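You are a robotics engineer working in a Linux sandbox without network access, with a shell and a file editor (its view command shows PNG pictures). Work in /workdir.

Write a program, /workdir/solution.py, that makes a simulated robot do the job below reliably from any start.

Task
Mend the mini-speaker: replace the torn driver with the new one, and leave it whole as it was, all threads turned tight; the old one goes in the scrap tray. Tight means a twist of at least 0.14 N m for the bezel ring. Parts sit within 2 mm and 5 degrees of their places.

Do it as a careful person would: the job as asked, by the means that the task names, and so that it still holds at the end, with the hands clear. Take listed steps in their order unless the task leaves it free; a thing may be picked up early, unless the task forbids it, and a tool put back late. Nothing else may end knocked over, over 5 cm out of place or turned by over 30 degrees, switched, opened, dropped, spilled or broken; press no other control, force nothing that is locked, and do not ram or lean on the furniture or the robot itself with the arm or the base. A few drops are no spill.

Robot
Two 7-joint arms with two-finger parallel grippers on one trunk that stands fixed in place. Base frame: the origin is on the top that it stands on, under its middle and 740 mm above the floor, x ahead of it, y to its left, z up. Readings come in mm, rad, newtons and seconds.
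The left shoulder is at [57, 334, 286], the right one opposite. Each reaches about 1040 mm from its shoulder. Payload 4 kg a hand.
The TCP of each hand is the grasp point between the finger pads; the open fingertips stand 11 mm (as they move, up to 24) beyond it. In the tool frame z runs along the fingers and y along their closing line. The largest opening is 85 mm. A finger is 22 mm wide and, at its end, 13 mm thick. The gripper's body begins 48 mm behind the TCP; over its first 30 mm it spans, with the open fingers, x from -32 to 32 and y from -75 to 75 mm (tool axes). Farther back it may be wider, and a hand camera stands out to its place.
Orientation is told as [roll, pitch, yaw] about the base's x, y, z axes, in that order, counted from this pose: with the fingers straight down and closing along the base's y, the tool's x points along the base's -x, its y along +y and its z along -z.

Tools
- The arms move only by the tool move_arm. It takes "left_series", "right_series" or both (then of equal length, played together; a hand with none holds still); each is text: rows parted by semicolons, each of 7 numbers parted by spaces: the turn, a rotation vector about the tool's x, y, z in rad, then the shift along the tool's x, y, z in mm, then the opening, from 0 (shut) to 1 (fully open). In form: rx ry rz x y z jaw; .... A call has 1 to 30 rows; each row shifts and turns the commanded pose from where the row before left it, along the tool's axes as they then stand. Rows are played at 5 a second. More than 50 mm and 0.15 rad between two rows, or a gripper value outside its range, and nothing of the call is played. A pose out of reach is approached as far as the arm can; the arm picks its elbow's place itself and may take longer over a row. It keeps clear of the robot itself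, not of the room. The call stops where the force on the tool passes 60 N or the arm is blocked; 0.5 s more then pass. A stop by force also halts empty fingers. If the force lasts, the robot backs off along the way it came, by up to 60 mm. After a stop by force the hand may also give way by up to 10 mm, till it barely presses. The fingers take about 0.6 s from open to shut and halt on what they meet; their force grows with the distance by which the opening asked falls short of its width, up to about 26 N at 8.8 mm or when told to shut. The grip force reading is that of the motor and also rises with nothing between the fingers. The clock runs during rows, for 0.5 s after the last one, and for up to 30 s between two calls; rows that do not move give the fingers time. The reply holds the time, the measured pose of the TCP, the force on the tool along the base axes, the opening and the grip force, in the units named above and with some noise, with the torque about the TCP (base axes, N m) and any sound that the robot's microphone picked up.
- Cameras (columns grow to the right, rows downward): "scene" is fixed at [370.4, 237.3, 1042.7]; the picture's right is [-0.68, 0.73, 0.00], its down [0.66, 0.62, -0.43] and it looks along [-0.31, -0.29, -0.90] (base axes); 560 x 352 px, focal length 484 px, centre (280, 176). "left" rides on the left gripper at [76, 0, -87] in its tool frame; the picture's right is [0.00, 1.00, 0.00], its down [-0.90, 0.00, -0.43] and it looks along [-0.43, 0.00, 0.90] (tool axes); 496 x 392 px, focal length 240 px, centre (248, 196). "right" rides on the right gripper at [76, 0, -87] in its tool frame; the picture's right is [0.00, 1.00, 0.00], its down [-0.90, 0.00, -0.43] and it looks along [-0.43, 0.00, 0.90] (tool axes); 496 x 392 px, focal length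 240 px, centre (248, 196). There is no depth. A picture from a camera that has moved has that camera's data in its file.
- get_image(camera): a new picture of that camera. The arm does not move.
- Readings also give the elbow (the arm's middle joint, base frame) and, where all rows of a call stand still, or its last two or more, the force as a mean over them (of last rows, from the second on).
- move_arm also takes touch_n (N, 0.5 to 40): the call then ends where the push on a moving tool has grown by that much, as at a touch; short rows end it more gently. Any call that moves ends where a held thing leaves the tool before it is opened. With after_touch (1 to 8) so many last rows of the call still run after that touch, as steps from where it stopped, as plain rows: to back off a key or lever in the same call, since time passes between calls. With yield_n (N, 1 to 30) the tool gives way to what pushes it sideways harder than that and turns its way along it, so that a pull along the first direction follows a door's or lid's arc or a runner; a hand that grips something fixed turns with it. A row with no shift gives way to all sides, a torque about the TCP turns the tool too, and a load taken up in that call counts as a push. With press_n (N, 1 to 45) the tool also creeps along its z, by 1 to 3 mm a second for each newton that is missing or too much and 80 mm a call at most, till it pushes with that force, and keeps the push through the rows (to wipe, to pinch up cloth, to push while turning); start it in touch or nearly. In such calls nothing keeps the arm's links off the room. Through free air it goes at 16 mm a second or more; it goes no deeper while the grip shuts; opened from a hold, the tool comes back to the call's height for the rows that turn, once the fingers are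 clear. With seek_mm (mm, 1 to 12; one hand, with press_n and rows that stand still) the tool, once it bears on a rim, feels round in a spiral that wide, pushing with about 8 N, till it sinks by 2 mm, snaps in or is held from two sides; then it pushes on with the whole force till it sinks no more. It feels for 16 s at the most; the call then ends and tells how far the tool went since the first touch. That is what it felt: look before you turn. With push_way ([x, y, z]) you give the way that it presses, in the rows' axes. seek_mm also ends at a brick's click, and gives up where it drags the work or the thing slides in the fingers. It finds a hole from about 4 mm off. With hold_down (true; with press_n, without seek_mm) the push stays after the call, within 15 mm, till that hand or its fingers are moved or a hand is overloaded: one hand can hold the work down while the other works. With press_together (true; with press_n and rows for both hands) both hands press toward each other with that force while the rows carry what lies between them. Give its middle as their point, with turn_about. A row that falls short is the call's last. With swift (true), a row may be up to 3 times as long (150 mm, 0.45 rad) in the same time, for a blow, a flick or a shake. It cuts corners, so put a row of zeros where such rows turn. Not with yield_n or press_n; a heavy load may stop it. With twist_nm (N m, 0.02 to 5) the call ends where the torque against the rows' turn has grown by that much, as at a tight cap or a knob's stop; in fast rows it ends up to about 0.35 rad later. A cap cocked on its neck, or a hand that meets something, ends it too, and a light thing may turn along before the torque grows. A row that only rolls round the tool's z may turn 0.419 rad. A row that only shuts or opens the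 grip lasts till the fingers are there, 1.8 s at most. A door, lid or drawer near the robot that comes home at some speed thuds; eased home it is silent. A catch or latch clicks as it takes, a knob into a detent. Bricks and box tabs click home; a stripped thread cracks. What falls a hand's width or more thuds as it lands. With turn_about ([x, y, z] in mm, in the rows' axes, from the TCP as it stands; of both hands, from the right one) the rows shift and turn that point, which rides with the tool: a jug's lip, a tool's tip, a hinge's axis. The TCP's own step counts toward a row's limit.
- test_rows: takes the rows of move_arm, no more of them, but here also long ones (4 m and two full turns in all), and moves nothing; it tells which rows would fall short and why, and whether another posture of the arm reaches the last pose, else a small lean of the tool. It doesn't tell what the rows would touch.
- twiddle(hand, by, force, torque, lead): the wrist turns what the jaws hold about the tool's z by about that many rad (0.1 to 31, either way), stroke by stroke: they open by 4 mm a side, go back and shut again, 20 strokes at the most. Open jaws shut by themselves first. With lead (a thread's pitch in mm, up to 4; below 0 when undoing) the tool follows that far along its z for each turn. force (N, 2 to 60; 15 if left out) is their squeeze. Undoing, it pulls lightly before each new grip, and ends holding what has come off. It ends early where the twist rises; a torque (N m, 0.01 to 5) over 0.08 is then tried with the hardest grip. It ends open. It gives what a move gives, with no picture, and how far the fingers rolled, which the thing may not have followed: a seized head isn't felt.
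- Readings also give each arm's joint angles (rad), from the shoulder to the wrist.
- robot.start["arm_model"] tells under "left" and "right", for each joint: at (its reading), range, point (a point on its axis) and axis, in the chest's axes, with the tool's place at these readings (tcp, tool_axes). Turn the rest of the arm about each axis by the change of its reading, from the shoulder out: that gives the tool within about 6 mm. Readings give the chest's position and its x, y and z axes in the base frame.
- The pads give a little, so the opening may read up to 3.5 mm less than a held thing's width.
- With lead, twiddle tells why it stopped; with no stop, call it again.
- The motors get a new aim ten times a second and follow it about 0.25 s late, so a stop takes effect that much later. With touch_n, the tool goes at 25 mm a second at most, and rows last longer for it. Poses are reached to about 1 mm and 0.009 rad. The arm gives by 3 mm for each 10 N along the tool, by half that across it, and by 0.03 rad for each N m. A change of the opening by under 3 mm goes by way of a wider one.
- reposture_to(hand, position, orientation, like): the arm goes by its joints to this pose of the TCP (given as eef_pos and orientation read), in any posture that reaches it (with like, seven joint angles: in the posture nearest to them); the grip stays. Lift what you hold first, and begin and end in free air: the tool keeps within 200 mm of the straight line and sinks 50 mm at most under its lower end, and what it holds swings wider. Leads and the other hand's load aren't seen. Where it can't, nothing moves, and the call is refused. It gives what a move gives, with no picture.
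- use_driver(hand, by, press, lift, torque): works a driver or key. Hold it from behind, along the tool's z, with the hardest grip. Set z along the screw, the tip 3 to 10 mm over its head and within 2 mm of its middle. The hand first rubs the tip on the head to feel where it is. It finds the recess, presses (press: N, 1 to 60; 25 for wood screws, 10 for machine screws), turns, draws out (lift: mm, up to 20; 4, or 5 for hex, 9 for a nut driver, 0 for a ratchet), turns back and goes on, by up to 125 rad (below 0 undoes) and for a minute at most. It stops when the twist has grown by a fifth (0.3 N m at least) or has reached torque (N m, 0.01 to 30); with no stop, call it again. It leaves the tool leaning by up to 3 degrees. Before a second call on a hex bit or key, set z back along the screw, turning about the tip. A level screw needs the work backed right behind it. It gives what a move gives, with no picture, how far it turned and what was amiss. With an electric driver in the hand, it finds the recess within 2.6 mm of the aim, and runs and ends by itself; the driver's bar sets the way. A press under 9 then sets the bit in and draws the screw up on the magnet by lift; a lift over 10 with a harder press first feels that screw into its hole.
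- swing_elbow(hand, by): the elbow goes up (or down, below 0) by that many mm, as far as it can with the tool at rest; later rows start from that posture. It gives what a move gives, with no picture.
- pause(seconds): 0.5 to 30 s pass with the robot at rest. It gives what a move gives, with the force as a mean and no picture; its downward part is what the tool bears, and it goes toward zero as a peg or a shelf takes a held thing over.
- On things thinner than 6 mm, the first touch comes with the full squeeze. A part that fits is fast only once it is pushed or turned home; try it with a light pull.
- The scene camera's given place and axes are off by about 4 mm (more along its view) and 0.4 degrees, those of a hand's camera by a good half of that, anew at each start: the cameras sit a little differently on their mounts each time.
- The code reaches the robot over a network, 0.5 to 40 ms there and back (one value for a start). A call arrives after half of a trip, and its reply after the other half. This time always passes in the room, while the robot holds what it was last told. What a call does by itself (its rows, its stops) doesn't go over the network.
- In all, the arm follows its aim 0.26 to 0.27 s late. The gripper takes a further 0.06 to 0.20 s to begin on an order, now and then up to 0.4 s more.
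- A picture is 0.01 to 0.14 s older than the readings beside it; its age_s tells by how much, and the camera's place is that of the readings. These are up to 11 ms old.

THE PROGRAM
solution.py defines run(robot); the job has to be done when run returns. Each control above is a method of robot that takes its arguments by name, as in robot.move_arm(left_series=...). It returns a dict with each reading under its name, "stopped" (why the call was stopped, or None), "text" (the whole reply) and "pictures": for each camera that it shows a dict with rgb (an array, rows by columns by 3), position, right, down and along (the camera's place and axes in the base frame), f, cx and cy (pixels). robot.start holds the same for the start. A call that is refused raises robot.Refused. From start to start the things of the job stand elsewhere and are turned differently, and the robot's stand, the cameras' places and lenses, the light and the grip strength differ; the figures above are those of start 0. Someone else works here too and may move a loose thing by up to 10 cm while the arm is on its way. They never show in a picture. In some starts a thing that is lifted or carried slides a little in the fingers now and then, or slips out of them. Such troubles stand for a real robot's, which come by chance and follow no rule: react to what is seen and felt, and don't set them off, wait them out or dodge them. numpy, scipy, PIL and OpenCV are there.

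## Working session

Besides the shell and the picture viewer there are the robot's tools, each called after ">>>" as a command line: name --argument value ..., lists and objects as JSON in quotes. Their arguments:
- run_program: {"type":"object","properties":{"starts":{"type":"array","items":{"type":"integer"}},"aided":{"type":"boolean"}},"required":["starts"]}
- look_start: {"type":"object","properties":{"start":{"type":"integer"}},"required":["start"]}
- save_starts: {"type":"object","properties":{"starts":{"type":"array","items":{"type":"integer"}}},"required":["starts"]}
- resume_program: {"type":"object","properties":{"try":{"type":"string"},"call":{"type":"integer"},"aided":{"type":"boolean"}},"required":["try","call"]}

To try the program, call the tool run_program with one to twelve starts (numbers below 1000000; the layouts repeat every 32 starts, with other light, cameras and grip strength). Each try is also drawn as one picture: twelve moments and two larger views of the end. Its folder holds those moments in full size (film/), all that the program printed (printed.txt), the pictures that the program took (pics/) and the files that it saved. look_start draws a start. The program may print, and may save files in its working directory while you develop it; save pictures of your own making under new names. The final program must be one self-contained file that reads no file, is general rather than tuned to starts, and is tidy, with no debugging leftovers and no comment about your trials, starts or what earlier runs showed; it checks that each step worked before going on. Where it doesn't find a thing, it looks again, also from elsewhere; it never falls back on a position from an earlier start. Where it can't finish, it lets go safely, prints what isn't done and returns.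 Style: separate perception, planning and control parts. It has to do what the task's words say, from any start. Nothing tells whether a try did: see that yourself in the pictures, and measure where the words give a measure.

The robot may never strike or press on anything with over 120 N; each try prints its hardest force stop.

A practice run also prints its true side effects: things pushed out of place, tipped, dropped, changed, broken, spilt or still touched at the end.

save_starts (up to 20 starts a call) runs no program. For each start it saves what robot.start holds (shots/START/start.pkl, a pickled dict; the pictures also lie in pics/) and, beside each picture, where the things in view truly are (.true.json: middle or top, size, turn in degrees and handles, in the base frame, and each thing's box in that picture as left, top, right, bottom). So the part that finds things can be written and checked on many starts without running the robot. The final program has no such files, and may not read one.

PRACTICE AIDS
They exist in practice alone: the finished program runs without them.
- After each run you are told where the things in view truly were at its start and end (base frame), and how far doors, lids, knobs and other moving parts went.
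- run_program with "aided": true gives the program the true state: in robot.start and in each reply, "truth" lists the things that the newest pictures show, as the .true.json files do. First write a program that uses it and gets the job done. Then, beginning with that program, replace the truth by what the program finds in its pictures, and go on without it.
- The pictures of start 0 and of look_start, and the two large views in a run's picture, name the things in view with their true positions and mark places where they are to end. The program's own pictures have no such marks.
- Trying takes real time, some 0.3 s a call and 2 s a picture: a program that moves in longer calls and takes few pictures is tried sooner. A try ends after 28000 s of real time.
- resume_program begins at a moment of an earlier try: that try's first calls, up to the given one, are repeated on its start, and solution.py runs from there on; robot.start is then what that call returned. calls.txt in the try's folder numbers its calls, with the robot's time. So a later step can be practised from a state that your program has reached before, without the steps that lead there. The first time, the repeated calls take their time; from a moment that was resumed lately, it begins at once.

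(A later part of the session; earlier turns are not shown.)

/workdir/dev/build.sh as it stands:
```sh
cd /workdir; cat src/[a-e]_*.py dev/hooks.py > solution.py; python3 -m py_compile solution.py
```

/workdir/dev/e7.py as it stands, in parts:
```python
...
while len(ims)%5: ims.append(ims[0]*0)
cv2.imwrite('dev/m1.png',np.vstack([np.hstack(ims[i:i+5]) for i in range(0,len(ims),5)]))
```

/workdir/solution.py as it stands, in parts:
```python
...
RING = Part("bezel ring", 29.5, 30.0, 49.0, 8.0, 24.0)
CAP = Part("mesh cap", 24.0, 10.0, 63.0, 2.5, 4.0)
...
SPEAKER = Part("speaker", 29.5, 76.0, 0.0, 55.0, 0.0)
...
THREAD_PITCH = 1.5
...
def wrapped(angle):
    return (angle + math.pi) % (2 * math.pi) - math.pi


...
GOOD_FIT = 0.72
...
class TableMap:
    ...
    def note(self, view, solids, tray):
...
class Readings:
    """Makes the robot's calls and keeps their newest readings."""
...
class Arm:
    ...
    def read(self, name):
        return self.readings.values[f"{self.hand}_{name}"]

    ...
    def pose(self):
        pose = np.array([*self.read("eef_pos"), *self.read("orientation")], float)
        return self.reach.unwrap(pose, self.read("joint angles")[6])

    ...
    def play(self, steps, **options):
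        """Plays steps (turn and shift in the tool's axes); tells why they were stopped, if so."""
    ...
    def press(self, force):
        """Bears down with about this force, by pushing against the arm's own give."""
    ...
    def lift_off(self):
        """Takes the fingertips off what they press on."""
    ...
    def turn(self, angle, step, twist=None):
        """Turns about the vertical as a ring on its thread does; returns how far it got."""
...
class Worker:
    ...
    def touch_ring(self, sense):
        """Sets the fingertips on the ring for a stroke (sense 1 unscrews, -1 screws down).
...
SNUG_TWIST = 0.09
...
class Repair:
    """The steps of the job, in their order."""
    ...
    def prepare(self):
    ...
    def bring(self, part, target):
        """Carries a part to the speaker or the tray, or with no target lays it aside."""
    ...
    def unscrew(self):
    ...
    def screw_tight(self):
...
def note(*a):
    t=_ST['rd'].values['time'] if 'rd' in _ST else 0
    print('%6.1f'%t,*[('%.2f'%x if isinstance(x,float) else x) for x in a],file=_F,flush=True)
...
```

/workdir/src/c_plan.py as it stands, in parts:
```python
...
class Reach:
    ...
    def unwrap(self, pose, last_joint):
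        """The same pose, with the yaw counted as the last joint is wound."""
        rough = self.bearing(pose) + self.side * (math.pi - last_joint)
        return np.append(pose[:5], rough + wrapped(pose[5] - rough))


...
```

```bash
cd /workdir; for s in 7 10; do echo == $s; grep -E 'curve|start|again' runs/031_start$s/notes.txt | awk '{$1="";print}' | sed 's/ curve//; s/\.0,/,/g; s/\.0)/)/' | tr '\n' '|' | cut -c1-5000; echo; done
```

```text
== 7
 start (-141, -141, 61) 4.36| 1 0.010 M -0.21 F 32.80 z 96.00 (-140, -141, 61)| 1 0.024 M -0.15 F 34.20 z 96.00 (-140, -140, 61)| 1 0.049 M -0.18 F 33.30 z 95.80 (-139, -140, 61)| 1 0.063 M -0.19 F 32.30 z 95.80 (-138, -140, 61)| 1 0.085 M -0.20 F 32.60 z 95.90 (-137, -139, 61)| 1 0.106 M -0.25 F 36.00 z 95.80 (-136, -139, 61)| 1 0.133 M -0.21 F 30.20 z 96.00 (-135, -139, 61)| 1 0.145 M -0.17 F 32.60 z 95.90 (-134, -138, 61)| 1 0.188 M -0.18 F 32.80 z 96.10 (-132, -138, 61)| 1 0.229 M -0.20 F 32.60 z 96.10 (-129, -138, 61)| 1 0.265 M -0.20 F 32.10 z 96.10 (-127, -137, 61)| 1 0.306 M -0.15 F 32.00 z 96.10 (-125, -137, 61)| 1 0.353 M -0.17 F 32.40 z 96.00 (-122, -137, 61)| 1 0.391 M -0.14 F 32.70 z 96.10 (-120, -137, 61)| 1 0.429 M -0.14 F 32.30 z 96.20 (-118, -136, 61)| 1 0.475 M -0.13 F 32.20 z 96.10 (-115, -136, 61)| 1 0.628 M -0.05 F 32.90 z 96.20 (-107, -136, 61)| 1 0.780 M -0.05 F 31.30 z 96.30 (-98, -136, 61)| 1 0.923 M -0.02 F 31.80 z 96.30 (-90, -136, 61)| 1 1.077 M 0.01 F 33.70 z 96.30 (-81, -136, 61)| 1 1.224 M -0.03 F 32.90 z 96.10 (-73, -136, 61)| 1 1.375 M -0.05 F 32.80 z 96.20 (-64, -136, 61)| 1 1.528 M 0.03 F 34.80 z 96.10 (-55, -136, 61)| 1 1.674 M -0.05 F 32.00 z 96.20 (-47, -136, 61)| 1 1.826 M -0.04 F 33.00 z 96.20 (-38, -136, 61)| 1 1.978 M -0.06 F 31.00 z 96.30 (-29, -136, 61)| -1 -0.145 M 0.04 F 34.00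 z 96.10 (-38, -136, 61)| -1 -0.295 M 0.04 F 33.90 z 96.10 (-46, -136, 61)| -1 -0.449 M 0.01 F 34.80 z 96.00 (-55, -136, 61)| -1 -0.596 M 0.04 F 34.20 z 96.00 (-63, -136, 61)| -1 -0.746 M 0.04 F 34.30 z 95.90 (-72, -136, 61)| -1 -0.901 M 0.03 F 34.60 z 95.90 (-81, -136, 61)| -1 -1.046 M 0.04 F 33.00 z 96.00 (-89, -136, 61)| -1 -1.201 M 0.03 F 33.50 z 96.00 (-98, -136, 61)| -1 -1.236 M 0.01 F 33.00 z 96.00 (-100, -136, 61)| -1 -1.281 M 0.01 F 34.70 z 95.90 (-103, -136, 61)| -1 -1.322 M -0.01 F 33.00 z 95.90 (-105, -136, 61)| -1 -1.358 M 0.03 F 31.60 z 96.00 (-107, -136, 61)| -1 -1.400 M 0.03 F 31.40 z 95.70 (-110, -136, 61)| -1 -1.438 M 0.00 F 32.20 z 95.70 (-112, -136, 61)| -1 -1.475 M 0.07 F 32.20 z 95.70 (-114, -136, 61)| -1 -1.517 M 0.13 F 33.30 z 95.60 (-116, -136, 61)| -1 -1.552 M 0.06 F 34.00 z 95.90 (-118, -137, 61)| -1 -1.594 M 0.10 F 33.90 z 95.90 (-121, -137, 61)| -1 -1.636 M 0.13 F 34.50 z 95.80 (-123, -137, 61)| -1 -1.673 M 0.10 F 33.80 z 95.90 (-125, -137, 61)| -1 -1.709 M 0.18 F 34.00 z 95.90 (-127, -137, 61)| -1 -1.755 M 0.23 F 33.80 z 95.80 (-130, -138, 61)| -1 -1.795 M 0.18 F 34.20 z 95.80 (-132, -138, 61)| -1 -1.829 M 0.23 F 33.30 z 95.90 (-134, -138, 61)| -1 -1.873 M 0.21 F 33.80 z 95.80 (-137, -138, 61)| -1 -1.913 M 0.27 F 33.00 z 95.80 (-139, -139, 61)| -1 -1.948 M 0.32 F 33.40 z 95.70 (-139, -139, 61)| -1 -1.988 M 0.34 F 33.60 z 95.40 (-140, -140, 61)| again| 1 0.000 M -0.10 F 33.40 z 95.40 (-140, -140, 61)| 1 0.015 M -0.22 F 32.80 z 95.40 (-139, -140, 61)| 1 0.034 M -0.21 F 31.10 z 95.50 (-138, -140, 61)| 1 0.053 M -0.20 F 30.90 z 95.50 (-137, -139, 61)| 1 0.073 M -0.22 F 34.20 z 95.40 (-136, -139, 61)| 1 0.103 M -0.17 F 37.10 z 95.60 (-134, -138, 61)| 1 0.113 M -0.23 F 32.40 z 95.50 (-134, -138, 61)| 1 0.139 M -0.23 F 32.00 z 96.00 (-132, -138, 61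)| 1 0.155 M -0.23 F 31.40 z 96.00 (-131, -137, 61)| 1 0.173 M -0.22 F 31.30 z 96.00 (-130, -137, 61)| 1 0.214 M -0.18 F 27.80 z 95.90 (-128, -137, 61)| 1 0.258 M -0.19 F 34.60 z 95.60 (-126, -136, 61)| 1 0.293 M -0.15 F 36.60 z 95.50 (-124, -136, 61)| 1 0.342 M -0.14 F 34.20 z 95.60 (-121, -136, 61)| 1 0.378 M -0.14 F 34.30 z 95.70 (-119, -136, 61)| 1 0.419 M -0.12 F 34.70 z 95.60 (-117, -135, 61)| 1 0.462 M -0.12 F 30.40 z 95.70 (-114, -135, 61)| 1 0.498 M -0.05 F 34.10 z 95.60 (-112, -135, 61)| 1 0.652 M -0.08 F 35.90 z 95.50 (-103, -135, 61)| 1 0.802 M -0.02 F 31.30 z 95.70 (-95, -135, 61)| 1 0.951 M -0.06 F 31.20 z 95.70 (-86, -135, 61)| 1 1.099 M -0.08 F 31.10 z 95.80 (-78, -135, 61)| 1 1.248 M -0.06 F 31.30 z 95.80 (-69, -135, 61)| 1 1.403 M -0.07 F 31.20 z 95.80 (-60, -135, 61)| 1 1.551 M -0.05 F 31.00 z 95.90 (-52, -135, 61)| 1 1.698 M -0.04 F 36.50 z 95.60 (-43, -135, 61)| 1 1.852 M -0.05 F 32.60 z 95.80 (-35, -134, 61)| 1 2.002 M -0.04 F 32.50 z 95.80 (-26, -134, 61)|

== 10
 start (-88, -88, 61) 4.36| 1 0.019 M -0.04 F 31.10 z 95.30 (-88, -88, 61)| 1 0.040 M -0.03 F 29.50 z 95.40 (-88, -88, 61)| 1 0.058 M -0.05 F 34.70 z 95.00 (-88, -88, 61)| 1 0.075 M -0.14 F 33.60 z 95.10 (-88, -88, 61)| 1 0.091 M -0.21 F 32.10 z 95.10 (-87, -87, 61)| 1 0.112 M -0.24 F 32.70 z 95.00 (-86, -87, 61)| 1 0.129 M -0.26 F 33.20 z 95.00 (-85, -87, 61)| 1 0.152 M -0.23 F 34.70 z 94.80 (-84, -86, 61)| 1 0.188 M -0.18 F 34.30 z 94.90 (-82, -86, 61)| 1 0.230 M -0.27 F 34.30 z 94.90 (-80, -86, 61)| 1 0.272 M -0.26 F 32.90 z 94.90 (-78, -85, 61)| 1 0.312 M -0.23 F 33.70 z 94.80 (-75, -85, 61)| 1 0.352 M -0.19 F 32.80 z 94.90 (-73, -85, 61)| 1 0.398 M -0.21 F 32.40 z 95.00 (-71, -85, 61)| 1 0.440 M -0.19 F 34.30 z 94.80 (-68, -84, 61)| 1 0.471 M -0.13 F 33.80 z 94.80 (-66, -84, 61)| 1 0.628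 M -0.11 F 33.20 z 94.90 (-58, -84, 61)| 1 0.780 M -0.04 F 34.90 z 94.80 (-49, -84, 61)| 1 0.926 M -0.05 F 35.10 z 94.90 (-40, -84, 61)| 1 1.079 M -0.05 F 33.30 z 95.10 (-32, -84, 61)| 1 1.225 M 0.01 F 31.40 z 95.10 (-23, -84, 61)| 1 1.384 M -0.05 F 31.10 z 95.10 (-14, -84, 61)| 1 1.527 M -0.04 F 31.50 z 95.10 (-6, -84, 61)| 1 1.677 M -0.06 F 33.10 z 95.00 (2, -84, 61)| 1 1.830 M -0.03 F 33.30 z 95.30 (11, -84, 61)| 1 1.976 M -0.04 F 31.40 z 95.40 (19, -84, 61)| -1 -0.146 M -0.01 F 32.30 z 95.20 (11, -84, 61)| -1 -0.292 M 0.06 F 32.30 z 95.20 (3, -84, 61)| -1 -0.439 M 0.01 F 32.10 z 95.10 (-6, -84, 61)| -1 -0.590 M 0.08 F 31.20 z 95.10 (-14, -84, 61)| -1 -0.746 M 0.05 F 31.20 z 95.10 (-23, -84, 61)| -1 -0.892 M -0.01 F 32.00 z 95.20 (-32, -84, 61)| -1 -1.043 M 0.01 F 31.10 z 95.10 (-40, -84, 61)| -1 -1.195 M 0.00 F 31.50 z 95.00 (-49, -84, 61)| -1 -1.231 M 0.04 F 31.30 z 94.90 (-51, -84, 61)| -1 -1.276 M -0.01 F 30.30 z 94.90 (-54, -84, 61)| -1 -1.313 M 0.01 F 31.60 z 94.90 (-56, -84, 61)| -1 -1.351 M 0.02 F 31.30 z 95.00 (-58, -84, 61)| -1 -1.388 M 0.05 F 32.60 z 95.00 (-60, -84, 61)| -1 -1.432 M 0.07 F 33.40 z 94.80 (-62, -84, 61)| -1 -1.477 M 0.11 F 33.80 z 94.90 (-65, -84, 61)| -1 -1.510 M 0.10 F 32.00 z 94.90 (-67, -84, 61)| -1 -1.551 M 0.12 F 31.80 z 94.90 (-69, -85, 61)| -1 -1.590 M 0.11 F 32.30 z 94.90 (-72, -85, 61)| -1 -1.629 M 0.17 F 32.60 z 94.90 (-74, -85, 61)| -1 -1.667 M 0.22 F 32.90 z 94.90 (-76, -85, 61)| -1 -1.711 M 0.19 F 33.00 z 94.90 (-78, -86, 61)| -1 -1.751 M 0.25 F 32.00 z 95.10 (-81, -86, 61)| -1 -1.789 M 0.26 F 32.00 z 95.00 (-83, -86, 61)| -1 -1.826 M 0.20 F 29.80 z 95.20 (-85, -86, 61)| -1 -1.864 M 0.32 F 34.50 z 94.80 (-87, -87, 61)| -1 -1.908 M 0.35 F 34.10 z 94.90 (-89, -89, 61)| again| 1 0.002 M -0.19 F 33.10 z 95.00 (-89, -89, 61)| 1 0.017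 M -0.25 F 31.50 z 95.00 (-88, -89, 61)| 1 0.038 M -0.24 F 34.80 z 94.80 (-87, -89, 61)| 1 0.062 M -0.22 F 34.20 z 94.60 (-86, -89, 61)| 1 0.076 M -0.22 F 34.70 z 94.60 (-85, -88, 61)| 1 0.103 M -0.23 F 34.70 z 94.70 (-84, -88, 61)| 1 0.120 M -0.21 F 33.70 z 94.60 (-83, -88, 61)| 1 0.139 M -0.22 F 34.00 z 94.70 (-82, -87, 61)| 1 0.160 M -0.26 F 33.80 z 94.90 (-80, -87, 61)| 1 0.178 M -0.22 F 34.20 z 94.80 (-79, -87, 61)| 1 0.223 M -0.18 F 34.70 z 94.80 (-77, -87, 61)| 1 0.262 M -0.20 F 34.00 z 94.90 (-75, -86, 61)| 1 0.300 M -0.12 F 33.40 z 94.80 (-72, -86, 61)| 1 0.342 M -0.14 F 34.20 z 94.80 (-70, -86, 61)| 1 0.382 M -0.12 F 34.50 z 94.90 (-68, -86, 61)| 1 0.424 M -0.11 F 33.90 z 94.90 (-65, -85, 61)| 1 0.466 M -0.08 F 34.00 z 94.80 (-63, -85, 61)| 1 0.510 M 0.03 F 34.00 z 94.90 (-61, -85, 61)| 1 0.658 M -0.03 F 32.90 z 95.00 (-52, -85, 61)| 1 0.808 M 0.01 F 33.00 z 94.80 (-43, -85, 61)| 1 0.953 M -0.04 F 34.40 z 94.70 (-35, -85, 61)| 1 1.104 M -0.03 F 33.80 z 94.80 (-26, -85, 61)| 1 1.257 M -0.01 F 33.70 z 94.90 (-18, -85, 61)| 1 1.408 M -0.04 F 33.70 z 95.00 (-9, -85, 61)| 1 1.558 M -0.04 F 34.50 z 94.80 (0, -85, 61)| 1 1.705 M -0.06 F 34.50 z 94.90 (8, -85, 61)| 1 1.857 M -0.06 F 34.00 z 94.90 (17, -85, 61)| 1 2.007 M -0.03 F 35.90 z 94.90 (25, -85, 61)|
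```

```bash
cd /workdir; cat > dev/p6.py <<'EOF'

def _rel(worker):
    T={t['name']:t for t in worker.arm.readings.values.get('truth',[])}
    try: return [int(T[k]['yaw']) for k in ('bezel ring','mini-speaker body','mesh cap','new driver') if k in T]
    except KeyError: return None
def _curve(worker,sense,steps,limit):
    arm=worker.arm; y0=arm.pose[5]
    for s in steps:
        arm.play([[0,0,-sense*s/2,0,0,-sense*s/2*THREAD_PITCH/6.283]]*2)
        m=arm.read('moment')[2]
        note('curve','%.2f'%(_ST['tot']-arm.pose[5]+y0),m,arm.pose[2],_rel(worker))
        if abs(m)>limit: break
        arm.press(33)
    _ST['tot']-=arm.pose[5]-y0
def _screw(self):
    worker=self.worker; _ST['tot']=0
    while _ST['tot']<11.1:
        h,room=worker.touch_ring(-1); arm=worker.arm; note('start',_rel(worker),h-self.tight_height)
        _ST['tot']-=arm.turn(-min(room,11.2-_ST['tot']),0.2,SNUG_TWIST); arm.lift_off()
    h,room=worker.touch_ring(-1); arm=worker.arm; note('start',_rel(worker),room); arm.press(33)
    _curve(worker,-1,[.08]*45,0.34)
    _curve(worker,1,[.08]*12,0.6)
    _curve(worker,-1,[.08]*25,0.34)
    arm.lift_off(); self.tight=True
Repair.screw_tight=_screw
EOF
sh dev/build.sh; cat dev/p6.py >> solution.py
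```

```text
(no output)
```

>>> run_program --starts '[7,10,9,11]' --aided true

```text
start 7: the program ran to its end; ended at 476 s after 426 calls; force stops 0; side effects: none; picture: runs/032_start7/film.png
truly, at the start (base frame, mm): mini-speaker body middle [133.0, -14.0, 27.0], turned -141.0 degrees; new driver middle [185.0, -131.0, 14.0], turned 139.0 degrees; mesh cap middle [133.0, -14.0, 68.0], turned -141.0 degrees; bezel ring middle [133.0, -14.0, 61.0], turned -141.0 degrees; can scrap top [71.0, -194.0, 4.0], turned -102.0 degrees; lid middle [550.0, -480.0, 153.0], turned -70.0 degrees; penetrating oil can middle [550.0, -480.0, 81.0], turned -70.0 degrees; leaflet middle [393.0, -51.0, 133.0], turned -107.0 degrees; glue bottle middle [550.0, 320.0, 88.0], turned -90.0 degrees
truly, at the end (base frame, mm): mini-speaker body middle [137.0, -24.0, 27.0], turned -166.0 degrees; new driver middle [138.0, -24.0, 53.0], turned 110.0 degrees; mesh cap middle [138.0, -25.0, 68.0], turned -166.0 degrees; bezel ring middle [137.0, -24.0, 61.0], turned -116.0 degrees; torn driver middle [69.0, -192.0, 18.0], turned 174.0 degrees; can scrap top [71.0, -194.0, 4.0], turned -102.0 degrees; scrap tray middle [71.0, -194.0, 14.0], turned -102.0 degrees; leaflet middle [393.0, -51.0, 133.0], turned -107.0 degrees; lid middle [550.0, -480.0, 153.0], turned -70.0 degrees; cross screwdriver middle [250.0, 369.0, 101.0], turned -90.0 degrees; penetrating oil can middle [550.0, -480.0, 81.0], turned -70.0 degrees

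start 10: the program ran to its end; ended at 476 s after 422 calls; force stops 0; side effects: none; picture: runs/032_start10/film.png
truly, at the start (base frame, mm): mini-speaker body middle [29.0, -160.0, 27.0], turned -88.0 degrees; new driver middle [38.0, -84.0, 14.0], turned 87.0 degrees; mesh cap middle [29.0, -160.0, 68.0], turned -88.0 degrees; bezel ring middle [29.0, -160.0, 61.0], turned -88.0 degrees; torn driver middle [29.0, -160.0, 53.0], turned -88.0 degrees; can scrap top [120.0, 160.0, 4.0], turned -90.0 degrees; lid middle [550.0, -430.0, 153.0], turned -70.0 degrees; penetrating oil can middle [550.0, -430.0, 81.0], turned -70.0 degrees; leaflet middle [344.0, -1.0, 133.0], turned -75.0 degrees
truly, at the end (base frame, mm): mini-speaker body middle [24.0, -171.0, 27.0], turned -105.0 degrees; new driver middle [23.0, -172.0, 53.0], turned 107.0 degrees; mesh cap middle [23.0, -172.0, 68.0], turned -65.0 degrees; bezel ring middle [24.0, -171.0, 61.0], turned -44.0 degrees; torn driver middle [126.0, 152.0, 18.0], turned -137.0 degrees; can scrap top [120.0, 160.0, 4.0], turned -90.0 degrees; lid middle [550.0, -430.0, 153.0], turned -70.0 degrees; leaflet middle [344.0, -1.0, 133.0], turned -75.0 degrees; scrap tray middle [120.0, 160.0, 14.0], turned -90.0 degrees; penetrating oil can middle [550.0, -430.0, 81.0], turned -70.0 degrees

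start 9: the program ran to its end; ended at 545 s after 475 calls; force stops 0; side effects: none; picture: runs/032_start9/film.png
truly, at the start (base frame, mm): mini-speaker body middle [95.0, -63.0, 27.0], turned -97.0 degrees; new driver middle [131.0, -156.0, 14.0], turned -70.0 degrees; mesh cap middle [95.0, -63.0, 68.0], turned -97.0 degrees; bezel ring middle [95.0, -63.0, 61.0], turned -97.0 degrees; torn driver middle [95.0, -63.0, 53.0], turned -97.0 degrees; can scrap top [70.0, 160.0, 4.0], turned -90.0 degrees; lid middle [500.0, -430.0, 153.0], turned -70.0 degrees; penetrating oil can middle [500.0, -430.0, 81.0], turned -70.0 degrees; leaflet middle [357.0, 58.0, 133.0], turned -96.0 degrees
truly, at the end (base frame, mm): mini-speaker body middle [97.0, -98.0, 27.0], turned -137.0 degrees; new driver middle [97.0, -98.0, 53.0], turned -121.0 degrees; mesh cap middle [97.0, -98.0, 68.0], turned -168.0 degrees; bezel ring middle [97.0, -98.0, 61.0], turned -96.0 degrees; torn driver middle [68.0, 151.0, 18.0], turned 177.0 degrees; can scrap top [70.0, 160.0, 4.0], turned -90.0 degrees; lid middle [500.0, -430.0, 153.0], turned -70.0 degrees; scrap tray middle [70.0, 160.0, 14.0], turned -90.0 degrees; leaflet middle [357.0, 58.0, 133.0], turned -96.0 degrees; penetrating oil can middle [500.0, -430.0, 81.0], turned -70.0 degrees

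start 11: the program ran to its end; ended at 464 s after 409 calls; force stops 0; side effects: none; picture: runs/032_start11/film.png
truly, at the start (base frame, mm): mini-speaker body middle [120.0, -103.0, 27.0], turned -146.0 degrees; new driver middle [28.0, -183.0, 14.0], turned 76.0 degrees; mesh cap middle [120.0, -103.0, 68.0], turned -146.0 degrees; bezel ring middle [120.0, -103.0, 61.0], turned -146.0 degrees; torn driver middle [120.0, -103.0, 53.0], turned -146.0 degrees; can scrap top [120.0, 110.0, 4.0], turned -90.0 degrees; lid middle [550.0, -480.0, 153.0], turned -70.0 degrees; penetrating oil can middle [550.0, -480.0, 81.0], turned -70.0 degrees; leaflet middle [404.0, -137.0, 133.0], turned -96.0 degrees
truly, at the end (base frame, mm): mini-speaker body middle [124.0, -115.0, 27.0], turned 123.0 degrees; new driver middle [125.0, -115.0, 53.0], turned -17.0 degrees; mesh cap middle [124.0, -115.0, 68.0], turned 123.0 degrees; bezel ring middle [124.0, -115.0, 61.0], turned -156.0 degrees; torn driver middle [120.0, 100.0, 18.0], turned -163.0 degrees; can scrap top [120.0, 110.0, 4.0], turned -90.0 degrees; scrap tray middle [120.0, 110.0, 14.0], turned -90.0 degrees; leaflet middle [404.0, -137.0, 133.0], turned -96.0 degrees; lid middle [550.0, -480.0, 153.0], turned -70.0 degrees; penetrating oil can middle [550.0, -480.0, 81.0], turned -70.0 degrees
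```

```bash
cd /workdir; cat > dev/cv.py <<'EOF'
import sys,re,glob,numpy as np
import matplotlib; matplotlib.use('Agg')
import matplotlib.pyplot as plt
fs=sorted(glob.glob(f'runs/{sys.argv[1]}*')); fig,ax=plt.subplots(len(fs),1,figsize=(11,2.4*len(fs)),squeeze=False)
for a,f in zip(ax[:,0],fs):
    t=open(f+'/notes.txt').read()
    R=[(float(m[1]),float(m[2]),float(m[3]),eval(m[4])) for m in re.finditer(r'curve (\S+) (\S+) (\S+) (\[.*\])',t)]
    rel=np.unwrap(np.radians([r[3][0]-r[3][1] for r in R])); x=R[0][0]-(rel-rel[0])
    a.plot(x,[r[1] for r in R],'.-'); a.set_title(f,fontsize=8); a.grid()
    print(f,[r[3] for r in R[::8]])
plt.tight_layout(); plt.savefig('dev/m1.png',dpi=80)
EOF
python3 dev/cv.py 032
```

```text
Traceback (most recent call last):
  File "/workdir/dev/cv.py", line 2, in <module>
    import matplotlib; matplotlib.use('Agg')
    ^^^^^^^^^^^^^^^^^
ModuleNotFoundError: No module named 'matplotlib'
```

```bash
cd /workdir; cat > dev/cv.py <<'EOF'
import sys,re,glob,numpy as np,cv2
fs=sorted(glob.glob(f'runs/{sys.argv[1]}*')); H=200
im=np.full((H*len(fs),900,3),255,np.uint8)
for k,f in enumerate(fs):
    t=open(f+'/notes.txt').read()
    R=[(float(m[1]),float(m[2]),float(m[3]),eval(m[4])) for m in re.finditer(r'curve (\S+) (\S+) (\S+) (\[.*\])',t)]
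    rel=np.unwrap(np.radians([r[3][0]-r[3][1] for r in R])); x=R[0][0]-(rel-rel[0])
    P=lambda x,y:(int((x-11)*290),int(k*H+H/2-y*230))
    for g in np.arange(11,14.1,.25): cv2.line(im,P(g,-.4),P(g,.4),(220,220,220)); cv2.putText(im,'%.2f'%g,P(g,-.4),0,.35,(0,0,0))
    for g in np.arange(-.3,.41,.1): cv2.line(im,P(11,g),P(14.1,g),(220,220,220) if abs(g)>.01 else (0,0,0))
    cv2.polylines(im,[np.array([P(a,r[1]) for a,r in zip(x,R)])],False,(200,0,0),1,cv2.LINE_AA); cv2.putText(im,f,P(11,.33),0,.5,(0,0,0))
    print(f,[r[3] for r in R[::8]])
cv2.imwrite('dev/m1.png',im)
EOF
python3 dev/cv.py 032
```

```text
runs/032_start10 [[133, -87, -47, 125], [97, -87, -47, 125], [60, -88, -48, 124], [24, -88, -48, 124], [-13, -88, -48, 124], [-36, -100, -60, 112], [1, -99, -59, 113], [-8, -99, -59, 113], [-44, -105, -65, 107]]
runs/032_start11 [[15, -146, -146, 74], [-21, -147, -146, 73], [-58, -147, -147, 73], [-88, -169, -169, 51], [-115, 160, 161, 20], [-79, 161, 162, 21], [-88, 161, 162, 21], [-124, 156, 156, 16]]
runs/032_start7 [[58, -138, -138, 138], [21, -138, -138, 138], [-16, -138, -138, 137], [-52, -139, -138, 137], [-88, -139, -139, 137], [-112, -165, -165, 111], [-75, -163, -163, 112], [-84, -163, -163, 112]]
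runs/032_start9 [[35, -102, -134, -86], [-2, -102, -134, -87], [-38, -102, -134, -87], [-74, -114, -146, -99], [-80, -132, -164, -116], [-42, -131, -163, -116], [-70, -132, -163, -116]]
```

View /workdir/dev/m1.png

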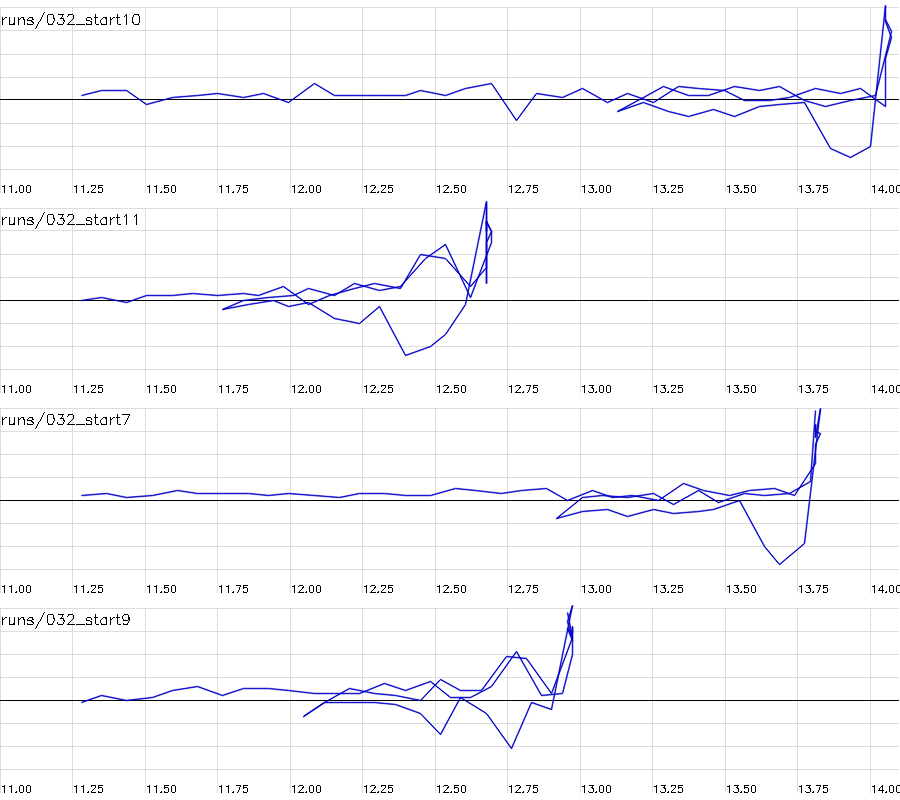

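```bash
cd /workdir; cat > dev/p7a.py <<'EOF'

def _T_(v): return {t['name']:t for t in v.get('truth',[])}
_ST['th']=0.0; _ST['prev']=None
_rc2=Readings.call
def _call2(self,name,**k):
    h='left' if 'left_series' in k or k.get('hand')=='left' else 'right'
    q0=self.values[h+'_joint angles'][6]; f0=self.values[h+'_wrist_force'][2]
    r=_rc2(self,name,**k); T=_T_(self.values)
    if 'bezel ring' in T and 'mini-speaker body' in T:
        rel=math.radians(T['bezel ring']['yaw']-T['mini-speaker body']['yaw'])
        if _ST['prev'] is not None:
            guess=0.0
            if f0>6 and name=='move_arm': guess=-sum(float(r_.split()[2]) for r_ in k[h+'_series'].split(';'))
            if r and guess: guess=math.copysign(abs(self.values[h+'_joint angles'][6]-q0),guess)
            _ST['th']+=guess+wrapped(rel-_ST['prev']-guess)
        _ST['prev']=rel
    return r
Readings.call=_call2
def _rel(worker):
    T=_T_(worker.arm.readings.values)
    return [(int(T[k]['yaw']),T[k].get('tilt',0)) for k in ('bezel ring','mini-speaker body','mesh cap','new driver') if k in T]
def _curve(worker,sense,steps,limit):
    arm=worker.arm; last=[]
    for s in steps:
        arm.play([[0,0,-sense*s/2,0,0,-sense*s/2*THREAD_PITCH/6.283]]*2)
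        m=arm.read('moment')[2]; last.append(_ST['th'])
        note('curve','%.3f'%-_ST['th'],m,arm.pose[2],_rel(worker))
        if abs(m)>limit or (len(last)>3 and abs(last[-1]-last[-3])<.03): break
        arm.press(33)
def _screw(self):
    worker=self.worker; tot=0; _ST['th']=0.0
    while tot<11.1:
        h,room=worker.touch_ring(-1); arm=worker.arm; note('start',_rel(worker),h-self.tight_height,_ST['th'])
        tot-=arm.turn(-min(room,11.2-tot),0.2,SNUG_TWIST); arm.lift_off()
    h,room=worker.touch_ring(-1); arm=worker.arm; note('start',_rel(worker),room,_ST['th']); arm.press(33)
    _curve(worker,-1,[.07]*55,0.34)
    _curve(worker,1,[.07]*12,0.6)
    _curve(worker,-1,[.07]*25,0.34)
    arm.lift_off(); self.tight=True
Repair.screw_tight=_screw
EOF
cat > dev/p7b.py <<'EOF'
def _work(self):
    self.prepare(); self.unscrew(); note('unscrewed',_ST['th']); self.screw_tight()
Repair.work=_work
EOF
cat > dev/cv.py <<'EOF'
import sys,re,glob,numpy as np,cv2
fs=sorted(f for a in sys.argv[1:] for f in glob.glob(f'runs/{a}*')); H=170
im=np.full((H*len(fs),1000,3),255,np.uint8)
for k,f in enumerate(fs):
    t=open(f+'/notes.txt').read()
    R=[(float(m[1]),float(m[2]),float(m[3]),eval(m[4])) for m in re.finditer(r'curve (\S+) (\S+) (\S+) (\[.*\])',t)]
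    x=[r[0] for r in R]
    P=lambda x,y:(int((x-11)*240),int(k*H+H/2-y*200))
    for g in np.arange(11,15.1,.25): cv2.line(im,P(g,-.4),P(g,.4),(220,220,220)); cv2.putText(im,'%.2f'%g,P(g,-.4),0,.35,(0,0,0))
    for g in np.arange(-.3,.41,.1): cv2.line(im,P(11,g),P(15.1,g),(220,220,220) if abs(g)>.01 else (0,0,0))
    cv2.polylines(im,[np.array([P(a,r[1]) for a,r in zip(x,R)])],False,(200,0,0),1,cv2.LINE_AA); cv2.putText(im,f,P(11,.33),0,.5,(0,0,0))
    print(f,re.findall(r'unscrewed \S+',t),max(x),R[-1][3])
cv2.imwrite('dev/m1.png',im)
EOF
sh dev/build.sh; cat dev/p7a.py dev/p7b.py >> solution.py
```

```text
(no output)
```

>>> run_program --starts '[7,10,11]' --aided true

```text
start 7: the program ran to its end; ended at 273 s after 215 calls; force stops 0; side effects: none; picture: runs/033_start7/film.png
truly, at the start (base frame, mm): mini-speaker body middle [133.0, -14.0, 27.0], turned -141.0 degrees; new driver middle [185.0, -131.0, 14.0], turned 139.0 degrees; mesh cap middle [133.0, -14.0, 68.0], turned -141.0 degrees; bezel ring middle [133.0, -14.0, 61.0], turned -141.0 degrees; can scrap top [71.0, -194.0, 4.0], turned -102.0 degrees; lid middle [550.0, -480.0, 153.0], turned -70.0 degrees; penetrating oil can middle [550.0, -480.0, 81.0], turned -70.0 degrees; leaflet middle [393.0, -51.0, 133.0], turned -107.0 degrees; glue bottle middle [550.0, 320.0, 88.0], turned -90.0 degrees
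truly, at the end (base frame, mm): mini-speaker body middle [136.0, -19.0, 27.0], turned -149.0 degrees; new driver middle [185.0, -131.0, 14.0], turned 139.0 degrees; mesh cap middle [136.0, -19.0, 68.0], turned -149.0 degrees; bezel ring middle [136.0, -19.0, 61.0], turned -36.0 degrees; torn driver middle [136.0, -19.0, 53.0], turned -149.0 degrees; can scrap top [71.0, -194.0, 4.0], turned -102.0 degrees; scrap tray middle [71.0, -194.0, 14.0], turned -102.0 degrees; leaflet middle [393.0, -51.0, 133.0], turned -107.0 degrees; lid middle [550.0, -480.0, 153.0], turned -70.0 degrees; cross screwdriver middle [250.0, 369.0, 101.0], turned -90.0 degrees; penetrating oil can middle [550.0, -480.0, 81.0], turned -70.0 degrees

start 10: the program ran to its end; ended at 289 s after 233 calls; force stops 0; side effects: none; picture: runs/033_start10/film.png
truly, at the start (base frame, mm): mini-speaker body middle [29.0, -160.0, 27.0], turned -88.0 degrees; new driver middle [38.0, -84.0, 14.0], turned 87.0 degrees; mesh cap middle [29.0, -160.0, 68.0], turned -88.0 degrees; bezel ring middle [29.0, -160.0, 61.0], turned -88.0 degrees; torn driver middle [29.0, -160.0, 53.0], turned -88.0 degrees; can scrap top [120.0, 160.0, 4.0], turned -90.0 degrees; lid middle [550.0, -430.0, 153.0], turned -70.0 degrees; penetrating oil can middle [550.0, -430.0, 81.0], turned -70.0 degrees; leaflet middle [344.0, -1.0, 133.0], turned -75.0 degrees
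truly, at the end (base frame, mm): mini-speaker body middle [28.0, -169.0, 27.0], turned -97.0 degrees; new driver middle [38.0, -84.0, 14.0], turned 87.0 degrees; mesh cap middle [28.0, -169.0, 68.0], turned -97.0 degrees; bezel ring middle [28.0, -169.0, 61.0], turned -3.0 degrees; torn driver middle [28.0, -169.0, 53.0], turned -97.0 degrees; can scrap top [120.0, 160.0, 4.0], turned -90.0 degrees; lid middle [550.0, -430.0, 153.0], turned -70.0 degrees; leaflet middle [344.0, -1.0, 133.0], turned -75.0 degrees; scrap tray middle [120.0, 160.0, 14.0], turned -90.0 degrees; penetrating oil can middle [550.0, -430.0, 81.0], turned -70.0 degrees

start 11: the program ran to its end; ended at 265 s after 205 calls; force stops 0; side effects: none; picture: runs/033_start11/film.png
truly, at the start (base frame, mm): mini-speaker body middle [120.0, -103.0, 27.0], turned -146.0 degrees; new driver middle [28.0, -183.0, 14.0], turned 76.0 degrees; mesh cap middle [120.0, -103.0, 68.0], turned -146.0 degrees; bezel ring middle [120.0, -103.0, 61.0], turned -146.0 degrees; torn driver middle [120.0, -103.0, 53.0], turned -146.0 degrees; can scrap top [120.0, 110.0, 4.0], turned -90.0 degrees; lid middle [550.0, -480.0, 153.0], turned -70.0 degrees; penetrating oil can middle [550.0, -480.0, 81.0], turned -70.0 degrees; leaflet middle [404.0, -137.0, 133.0], turned -96.0 degrees
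truly, at the end (base frame, mm): mini-speaker body middle [124.0, -111.0, 27.0], turned -156.0 degrees; new driver middle [28.0, -183.0, 14.0], turned 76.0 degrees; mesh cap middle [124.0, -111.0, 68.0], turned -156.0 degrees; bezel ring middle [124.0, -111.0, 61.0], turned -52.0 degrees; torn driver middle [124.0, -111.0, 53.0], turned -156.0 degrees; can scrap top [120.0, 110.0, 4.0], turned -90.0 degrees; scrap tray middle [120.0, 110.0, 14.0], turned -90.0 degrees; leaflet middle [404.0, -137.0, 133.0], turned -96.0 degrees; lid middle [550.0, -480.0, 153.0], turned -70.0 degrees; penetrating oil can middle [550.0, -480.0, 81.0], turned -70.0 degrees
```

```bash
cd /workdir; python3 dev/cv.py 033; grep -E "turned|start" runs/033_start7/notes.txt
```

```text
runs/033_start10 ['unscrewed 14.45'] 12.828 [(-4, 0), (-97, 0), (-98, 0), (87, 0)]
runs/033_start11 ['unscrewed 14.68'] 12.863 [(-53, 0), (-157, 0), (-157, 0), (76, 0)]
runs/033_start7 ['unscrewed 14.82'] 12.846 [(-35, 0), (-148, 0), (-148, 0), (139, 0)]
  62.9 turned 4.36 76.75 [0.01, 0.03, 0.02]
  84.3 turned 8.73 77.75 [0.27, 0.08, -0.02]
 106.0 turned 13.09 78.75 [0.14, 0.05, -0.09]
 124.3 turned 14.80 78.75 [0.1, 0.16, -0.08]
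 137.5 start [(-9, 0), (-138, 0), (-138, 0), (139, 0)] 2.90 0.00
 161.0 start [(102, 0), (-138, 0), (-138, 0), (139, 0)] 2.00 -4.35
 185.2 start [(-148, 0), (-138, 0), (-138, 0), (139, 0)] 1.00 -8.71
 207.5 start [(70, 0), (-138, 0), (-138, 0), (139, 0)] 4.36 -11.19
```

View /workdir/dev/m1.png

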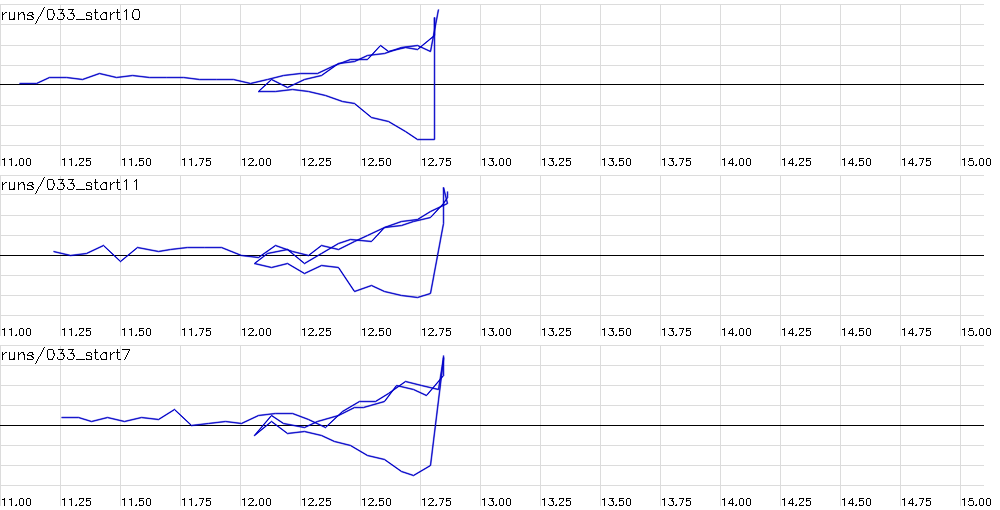

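```bash
cd /workdir; cat > dev/p7c.py <<'EOF'
def _work(self):
    y=_T_(self.worker.arm.readings.values)['mini-speaker body']['centre'][1]
    self.prepare(); self.unscrew(); note('unscrewed',_ST['th']); w=self.worker
    if abs(y+103)<2 or abs(y+63)<2:
        note('NOTE no cap'); self.bring(RING,None); self.bring(CAP,None); self.bring(RING,SPEAKER)
        global GOOD_FIT; GOOD_FIT=0.5
    else:
        note('NOTE ring only'); self.bring(RING,None); self.bring(RING,SPEAKER)
    self.screw_tight()
Repair.work=_work
EOF
sh dev/build.sh; cat dev/p7a.py dev/p7c.py >> solution.py
```

```text
(no output)
```

>>> run_program --starts '[7,10,0,11,9]' --aided true

```text
start 7: the program ran to its end; ended at 330 s after 266 calls; force stops 0; side effects: none; picture: runs/034_start7/film.png
truly, at the start (base frame, mm): mini-speaker body middle [133.0, -14.0, 27.0], turned -141.0 degrees; new driver middle [185.0, -131.0, 14.0], turned 139.0 degrees; mesh cap middle [133.0, -14.0, 68.0], turned -141.0 degrees; bezel ring middle [133.0, -14.0, 61.0], turned -141.0 degrees; can scrap top [71.0, -194.0, 4.0], turned -102.0 degrees; lid middle [550.0, -480.0, 153.0], turned -70.0 degrees; penetrating oil can middle [550.0, -480.0, 81.0], turned -70.0 degrees; leaflet middle [393.0, -51.0, 133.0], turned -107.0 degrees; glue bottle middle [550.0, 320.0, 88.0], turned -90.0 degrees
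truly, at the end (base frame, mm): mini-speaker body middle [136.0, -18.0, 27.0], turned -151.0 degrees; new driver middle [185.0, -131.0, 14.0], turned 139.0 degrees; mesh cap middle [136.0, -17.0, 68.0], turned -151.0 degrees; bezel ring middle [136.0, -18.0, 61.0], turned -59.0 degrees; torn driver middle [136.0, -17.0, 53.0], turned -151.0 degrees; can scrap top [71.0, -194.0, 4.0], turned -102.0 degrees; scrap tray middle [71.0, -194.0, 14.0], turned -102.0 degrees; leaflet middle [393.0, -51.0, 133.0], turned -107.0 degrees; lid middle [550.0, -480.0, 153.0], turned -70.0 degrees; cross screwdriver middle [250.0, 369.0, 101.0], turned -90.0 degrees; penetrating oil can middle [550.0, -480.0, 81.0], turned -70.0 degrees

start 10: the program ran to its end; ended at 339 s after 278 calls; force stops 0; side effects: none; picture: runs/034_start10/film.png
truly, at the start (base frame, mm): mini-speaker body middle [29.0, -160.0, 27.0], turned -88.0 degrees; new driver middle [38.0, -84.0, 14.0], turned 87.0 degrees; mesh cap middle [29.0, -160.0, 68.0], turned -88.0 degrees; bezel ring middle [29.0, -160.0, 61.0], turned -88.0 degrees; torn driver middle [29.0, -160.0, 53.0], turned -88.0 degrees; can scrap top [120.0, 160.0, 4.0], turned -90.0 degrees; lid middle [550.0, -430.0, 153.0], turned -70.0 degrees; penetrating oil can middle [550.0, -430.0, 81.0], turned -70.0 degrees; leaflet middle [344.0, -1.0, 133.0], turned -75.0 degrees
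truly, at the end (base frame, mm): mini-speaker body middle [27.0, -168.0, 27.0], turned -94.0 degrees; new driver middle [38.0, -84.0, 14.0], turned 87.0 degrees; mesh cap middle [27.0, -168.0, 68.0], turned -94.0 degrees; bezel ring middle [27.0, -168.0, 61.0], turned 30.0 degrees; torn driver middle [27.0, -168.0, 53.0], turned -94.0 degrees; can scrap top [120.0, 160.0, 4.0], turned -90.0 degrees; lid middle [550.0, -430.0, 153.0], turned -70.0 degrees; leaflet middle [344.0, -1.0, 133.0], turned -75.0 degrees; scrap tray middle [120.0, 160.0, 14.0], turned -90.0 degrees; penetrating oil can middle [550.0, -430.0, 81.0], turned -70.0 degrees

start 0: the program ran to its end; ended at 381 s after 325 calls; force stops 0; side effects: none; picture: runs/034_start0/film.png
truly, at the start (base frame, mm): mini-speaker body middle [116.0, 34.0, 27.0], turned 92.0 degrees; new driver middle [38.0, 110.0, 14.0], turned -72.0 degrees; mesh cap middle [116.0, 34.0, 68.0], turned 92.0 degrees; bezel ring middle [116.0, 34.0, 61.0], turned 92.0 degrees; torn driver middle [116.0, 34.0, 53.0], turned 92.0 degrees; can scrap top [30.0, -160.0, 4.0], turned 90.0 degrees
truly, at the end (base frame, mm): mini-speaker body middle [135.0, 44.0, 27.0], turned 87.0 degrees; new driver middle [38.0, 110.0, 14.0], turned -72.0 degrees; mesh cap middle [135.0, 44.0, 68.0], turned 87.0 degrees; bezel ring middle [135.0, 44.0, 61.0], turned 141.0 degrees; torn driver middle [135.0, 44.0, 53.0], turned 87.0 degrees; can scrap top [30.0, -160.0, 4.0], turned 90.0 degrees; scrap tray middle [30.0, -160.0, 14.0], turned 90.0 degrees; leaflet middle [-216.0, -76.0, 133.0], turned 87.0 degrees

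start 11: the program ran to its end; ended at 367 s after 308 calls; force stops 0; side effects: none; picture: runs/034_start11/film.png
truly, at the start (base frame, mm): mini-speaker body middle [120.0, -103.0, 27.0], turned -146.0 degrees; new driver middle [28.0, -183.0, 14.0], turned 76.0 degrees; mesh cap middle [120.0, -103.0, 68.0], turned -146.0 degrees; bezel ring middle [120.0, -103.0, 61.0], turned -146.0 degrees; torn driver middle [120.0, -103.0, 53.0], turned -146.0 degrees; can scrap top [120.0, 110.0, 4.0], turned -90.0 degrees; lid middle [550.0, -480.0, 153.0], turned -70.0 degrees; penetrating oil can middle [550.0, -480.0, 81.0], turned -70.0 degrees; leaflet middle [404.0, -137.0, 133.0], turned -96.0 degrees
truly, at the end (base frame, mm): mini-speaker body middle [122.0, -111.0, 27.0], turned -160.0 degrees; new driver middle [28.0, -183.0, 14.0], turned 76.0 degrees; mesh cap middle [190.0, -31.0, 5.0], turned -102.0 degrees; bezel ring middle [122.0, -111.0, 61.0], turned -80.0 degrees; torn driver middle [122.0, -111.0, 53.0], turned -159.0 degrees; can scrap top [120.0, 110.0, 4.0], turned -90.0 degrees; scrap tray middle [120.0, 110.0, 14.0], turned -90.0 degrees; leaflet middle [404.0, -137.0, 133.0], turned -96.0 degrees; lid middle [550.0, -480.0, 153.0], turned -70.0 degrees; penetrating oil can middle [550.0, -480.0, 81.0], turned -70.0 degrees

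start 9: the program ran to its end; ended at 432 s after 350 calls; force stops 0; side effects: none; picture: runs/034_start9/film.png
truly, at the start (base frame, mm): mini-speaker body middle [95.0, -63.0, 27.0], turned -97.0 degrees; new driver middle [131.0, -156.0, 14.0], turned -70.0 degrees; mesh cap middle [95.0, -63.0, 68.0], turned -97.0 degrees; bezel ring middle [95.0, -63.0, 61.0], turned -97.0 degrees; torn driver middle [95.0, -63.0, 53.0], turned -97.0 degrees; can scrap top [70.0, 160.0, 4.0], turned -90.0 degrees; lid middle [500.0, -430.0, 153.0], turned -70.0 degrees; penetrating oil can middle [500.0, -430.0, 81.0], turned -70.0 degrees; leaflet middle [357.0, 58.0, 133.0], turned -96.0 degrees
truly, at the end (base frame, mm): mini-speaker body middle [92.0, -94.0, 27.0], turned -113.0 degrees; new driver middle [131.0, -156.0, 14.0], turned -70.0 degrees; mesh cap middle [179.0, -30.0, 5.0], turned -101.0 degrees; bezel ring middle [92.0, -94.0, 61.0], turned 5.0 degrees; torn driver middle [93.0, -94.0, 53.0], turned -113.0 degrees; can scrap top [70.0, 160.0, 4.0], turned -90.0 degrees; lid middle [500.0, -430.0, 153.0], turned -70.0 degrees; scrap tray middle [70.0, 160.0, 14.0], turned -90.0 degrees; leaflet middle [357.0, 58.0, 133.0], turned -96.0 degrees; penetrating oil can middle [500.0, -430.0, 81.0], turned -70.0 degrees
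```

```bash
cd /workdir; python3 dev/cv.py 034; grep -HE "NOTE|seat " runs/034_*/notes.txt
```

```text
runs/034_start0 ['unscrewed 14.73'] 13.806 [(140, 0), (87, 0), (87, 0), (-72, 0)]
runs/034_start10 ['unscrewed 14.54'] 12.584 [(29, 0), (-94, 0), (-94, 0), (87, 0)]
runs/034_start11 ['unscrewed 14.64'] 12.566 [(-80, 0), (-159, 0), (-102, 0), (76, 0)]
runs/034_start7 ['unscrewed 14.73'] 12.723 [(-58, 0), (-151, 0), (-151, 0), (139, 0)]
runs/034_start9 ['unscrewed 14.64'] 12.566 [(6, 0), (-112, 0), (-101, 0), (-70, 0)]
runs/034_start0/notes.txt: 155.6 NOTE ring only
runs/034_start0/notes.txt: 217.2 seat bezel ring [ 0.4  -0.28  0.3 ] 0.60
runs/034_start10/notes.txt: 140.8 NOTE ring only
runs/034_start10/notes.txt: 195.3 seat bezel ring [0.29 0.03 0.21] -0.40
runs/034_start11/notes.txt: 133.0 NOTE no cap
runs/034_start11/notes.txt: 228.0 seat bezel ring [-0.74 -0.43  0.3 ] -0.10
runs/034_start7/notes.txt: 128.2 NOTE ring only
runs/034_start7/notes.txt: 188.8 seat bezel ring [ 0.43 -0.13  0.2 ] -0.40
runs/034_start9/notes.txt: 174.5 NOTE no cap
runs/034_start9/notes.txt: 267.2 seat bezel ring [ 0.54 -0.28  3.21] -0.30
```

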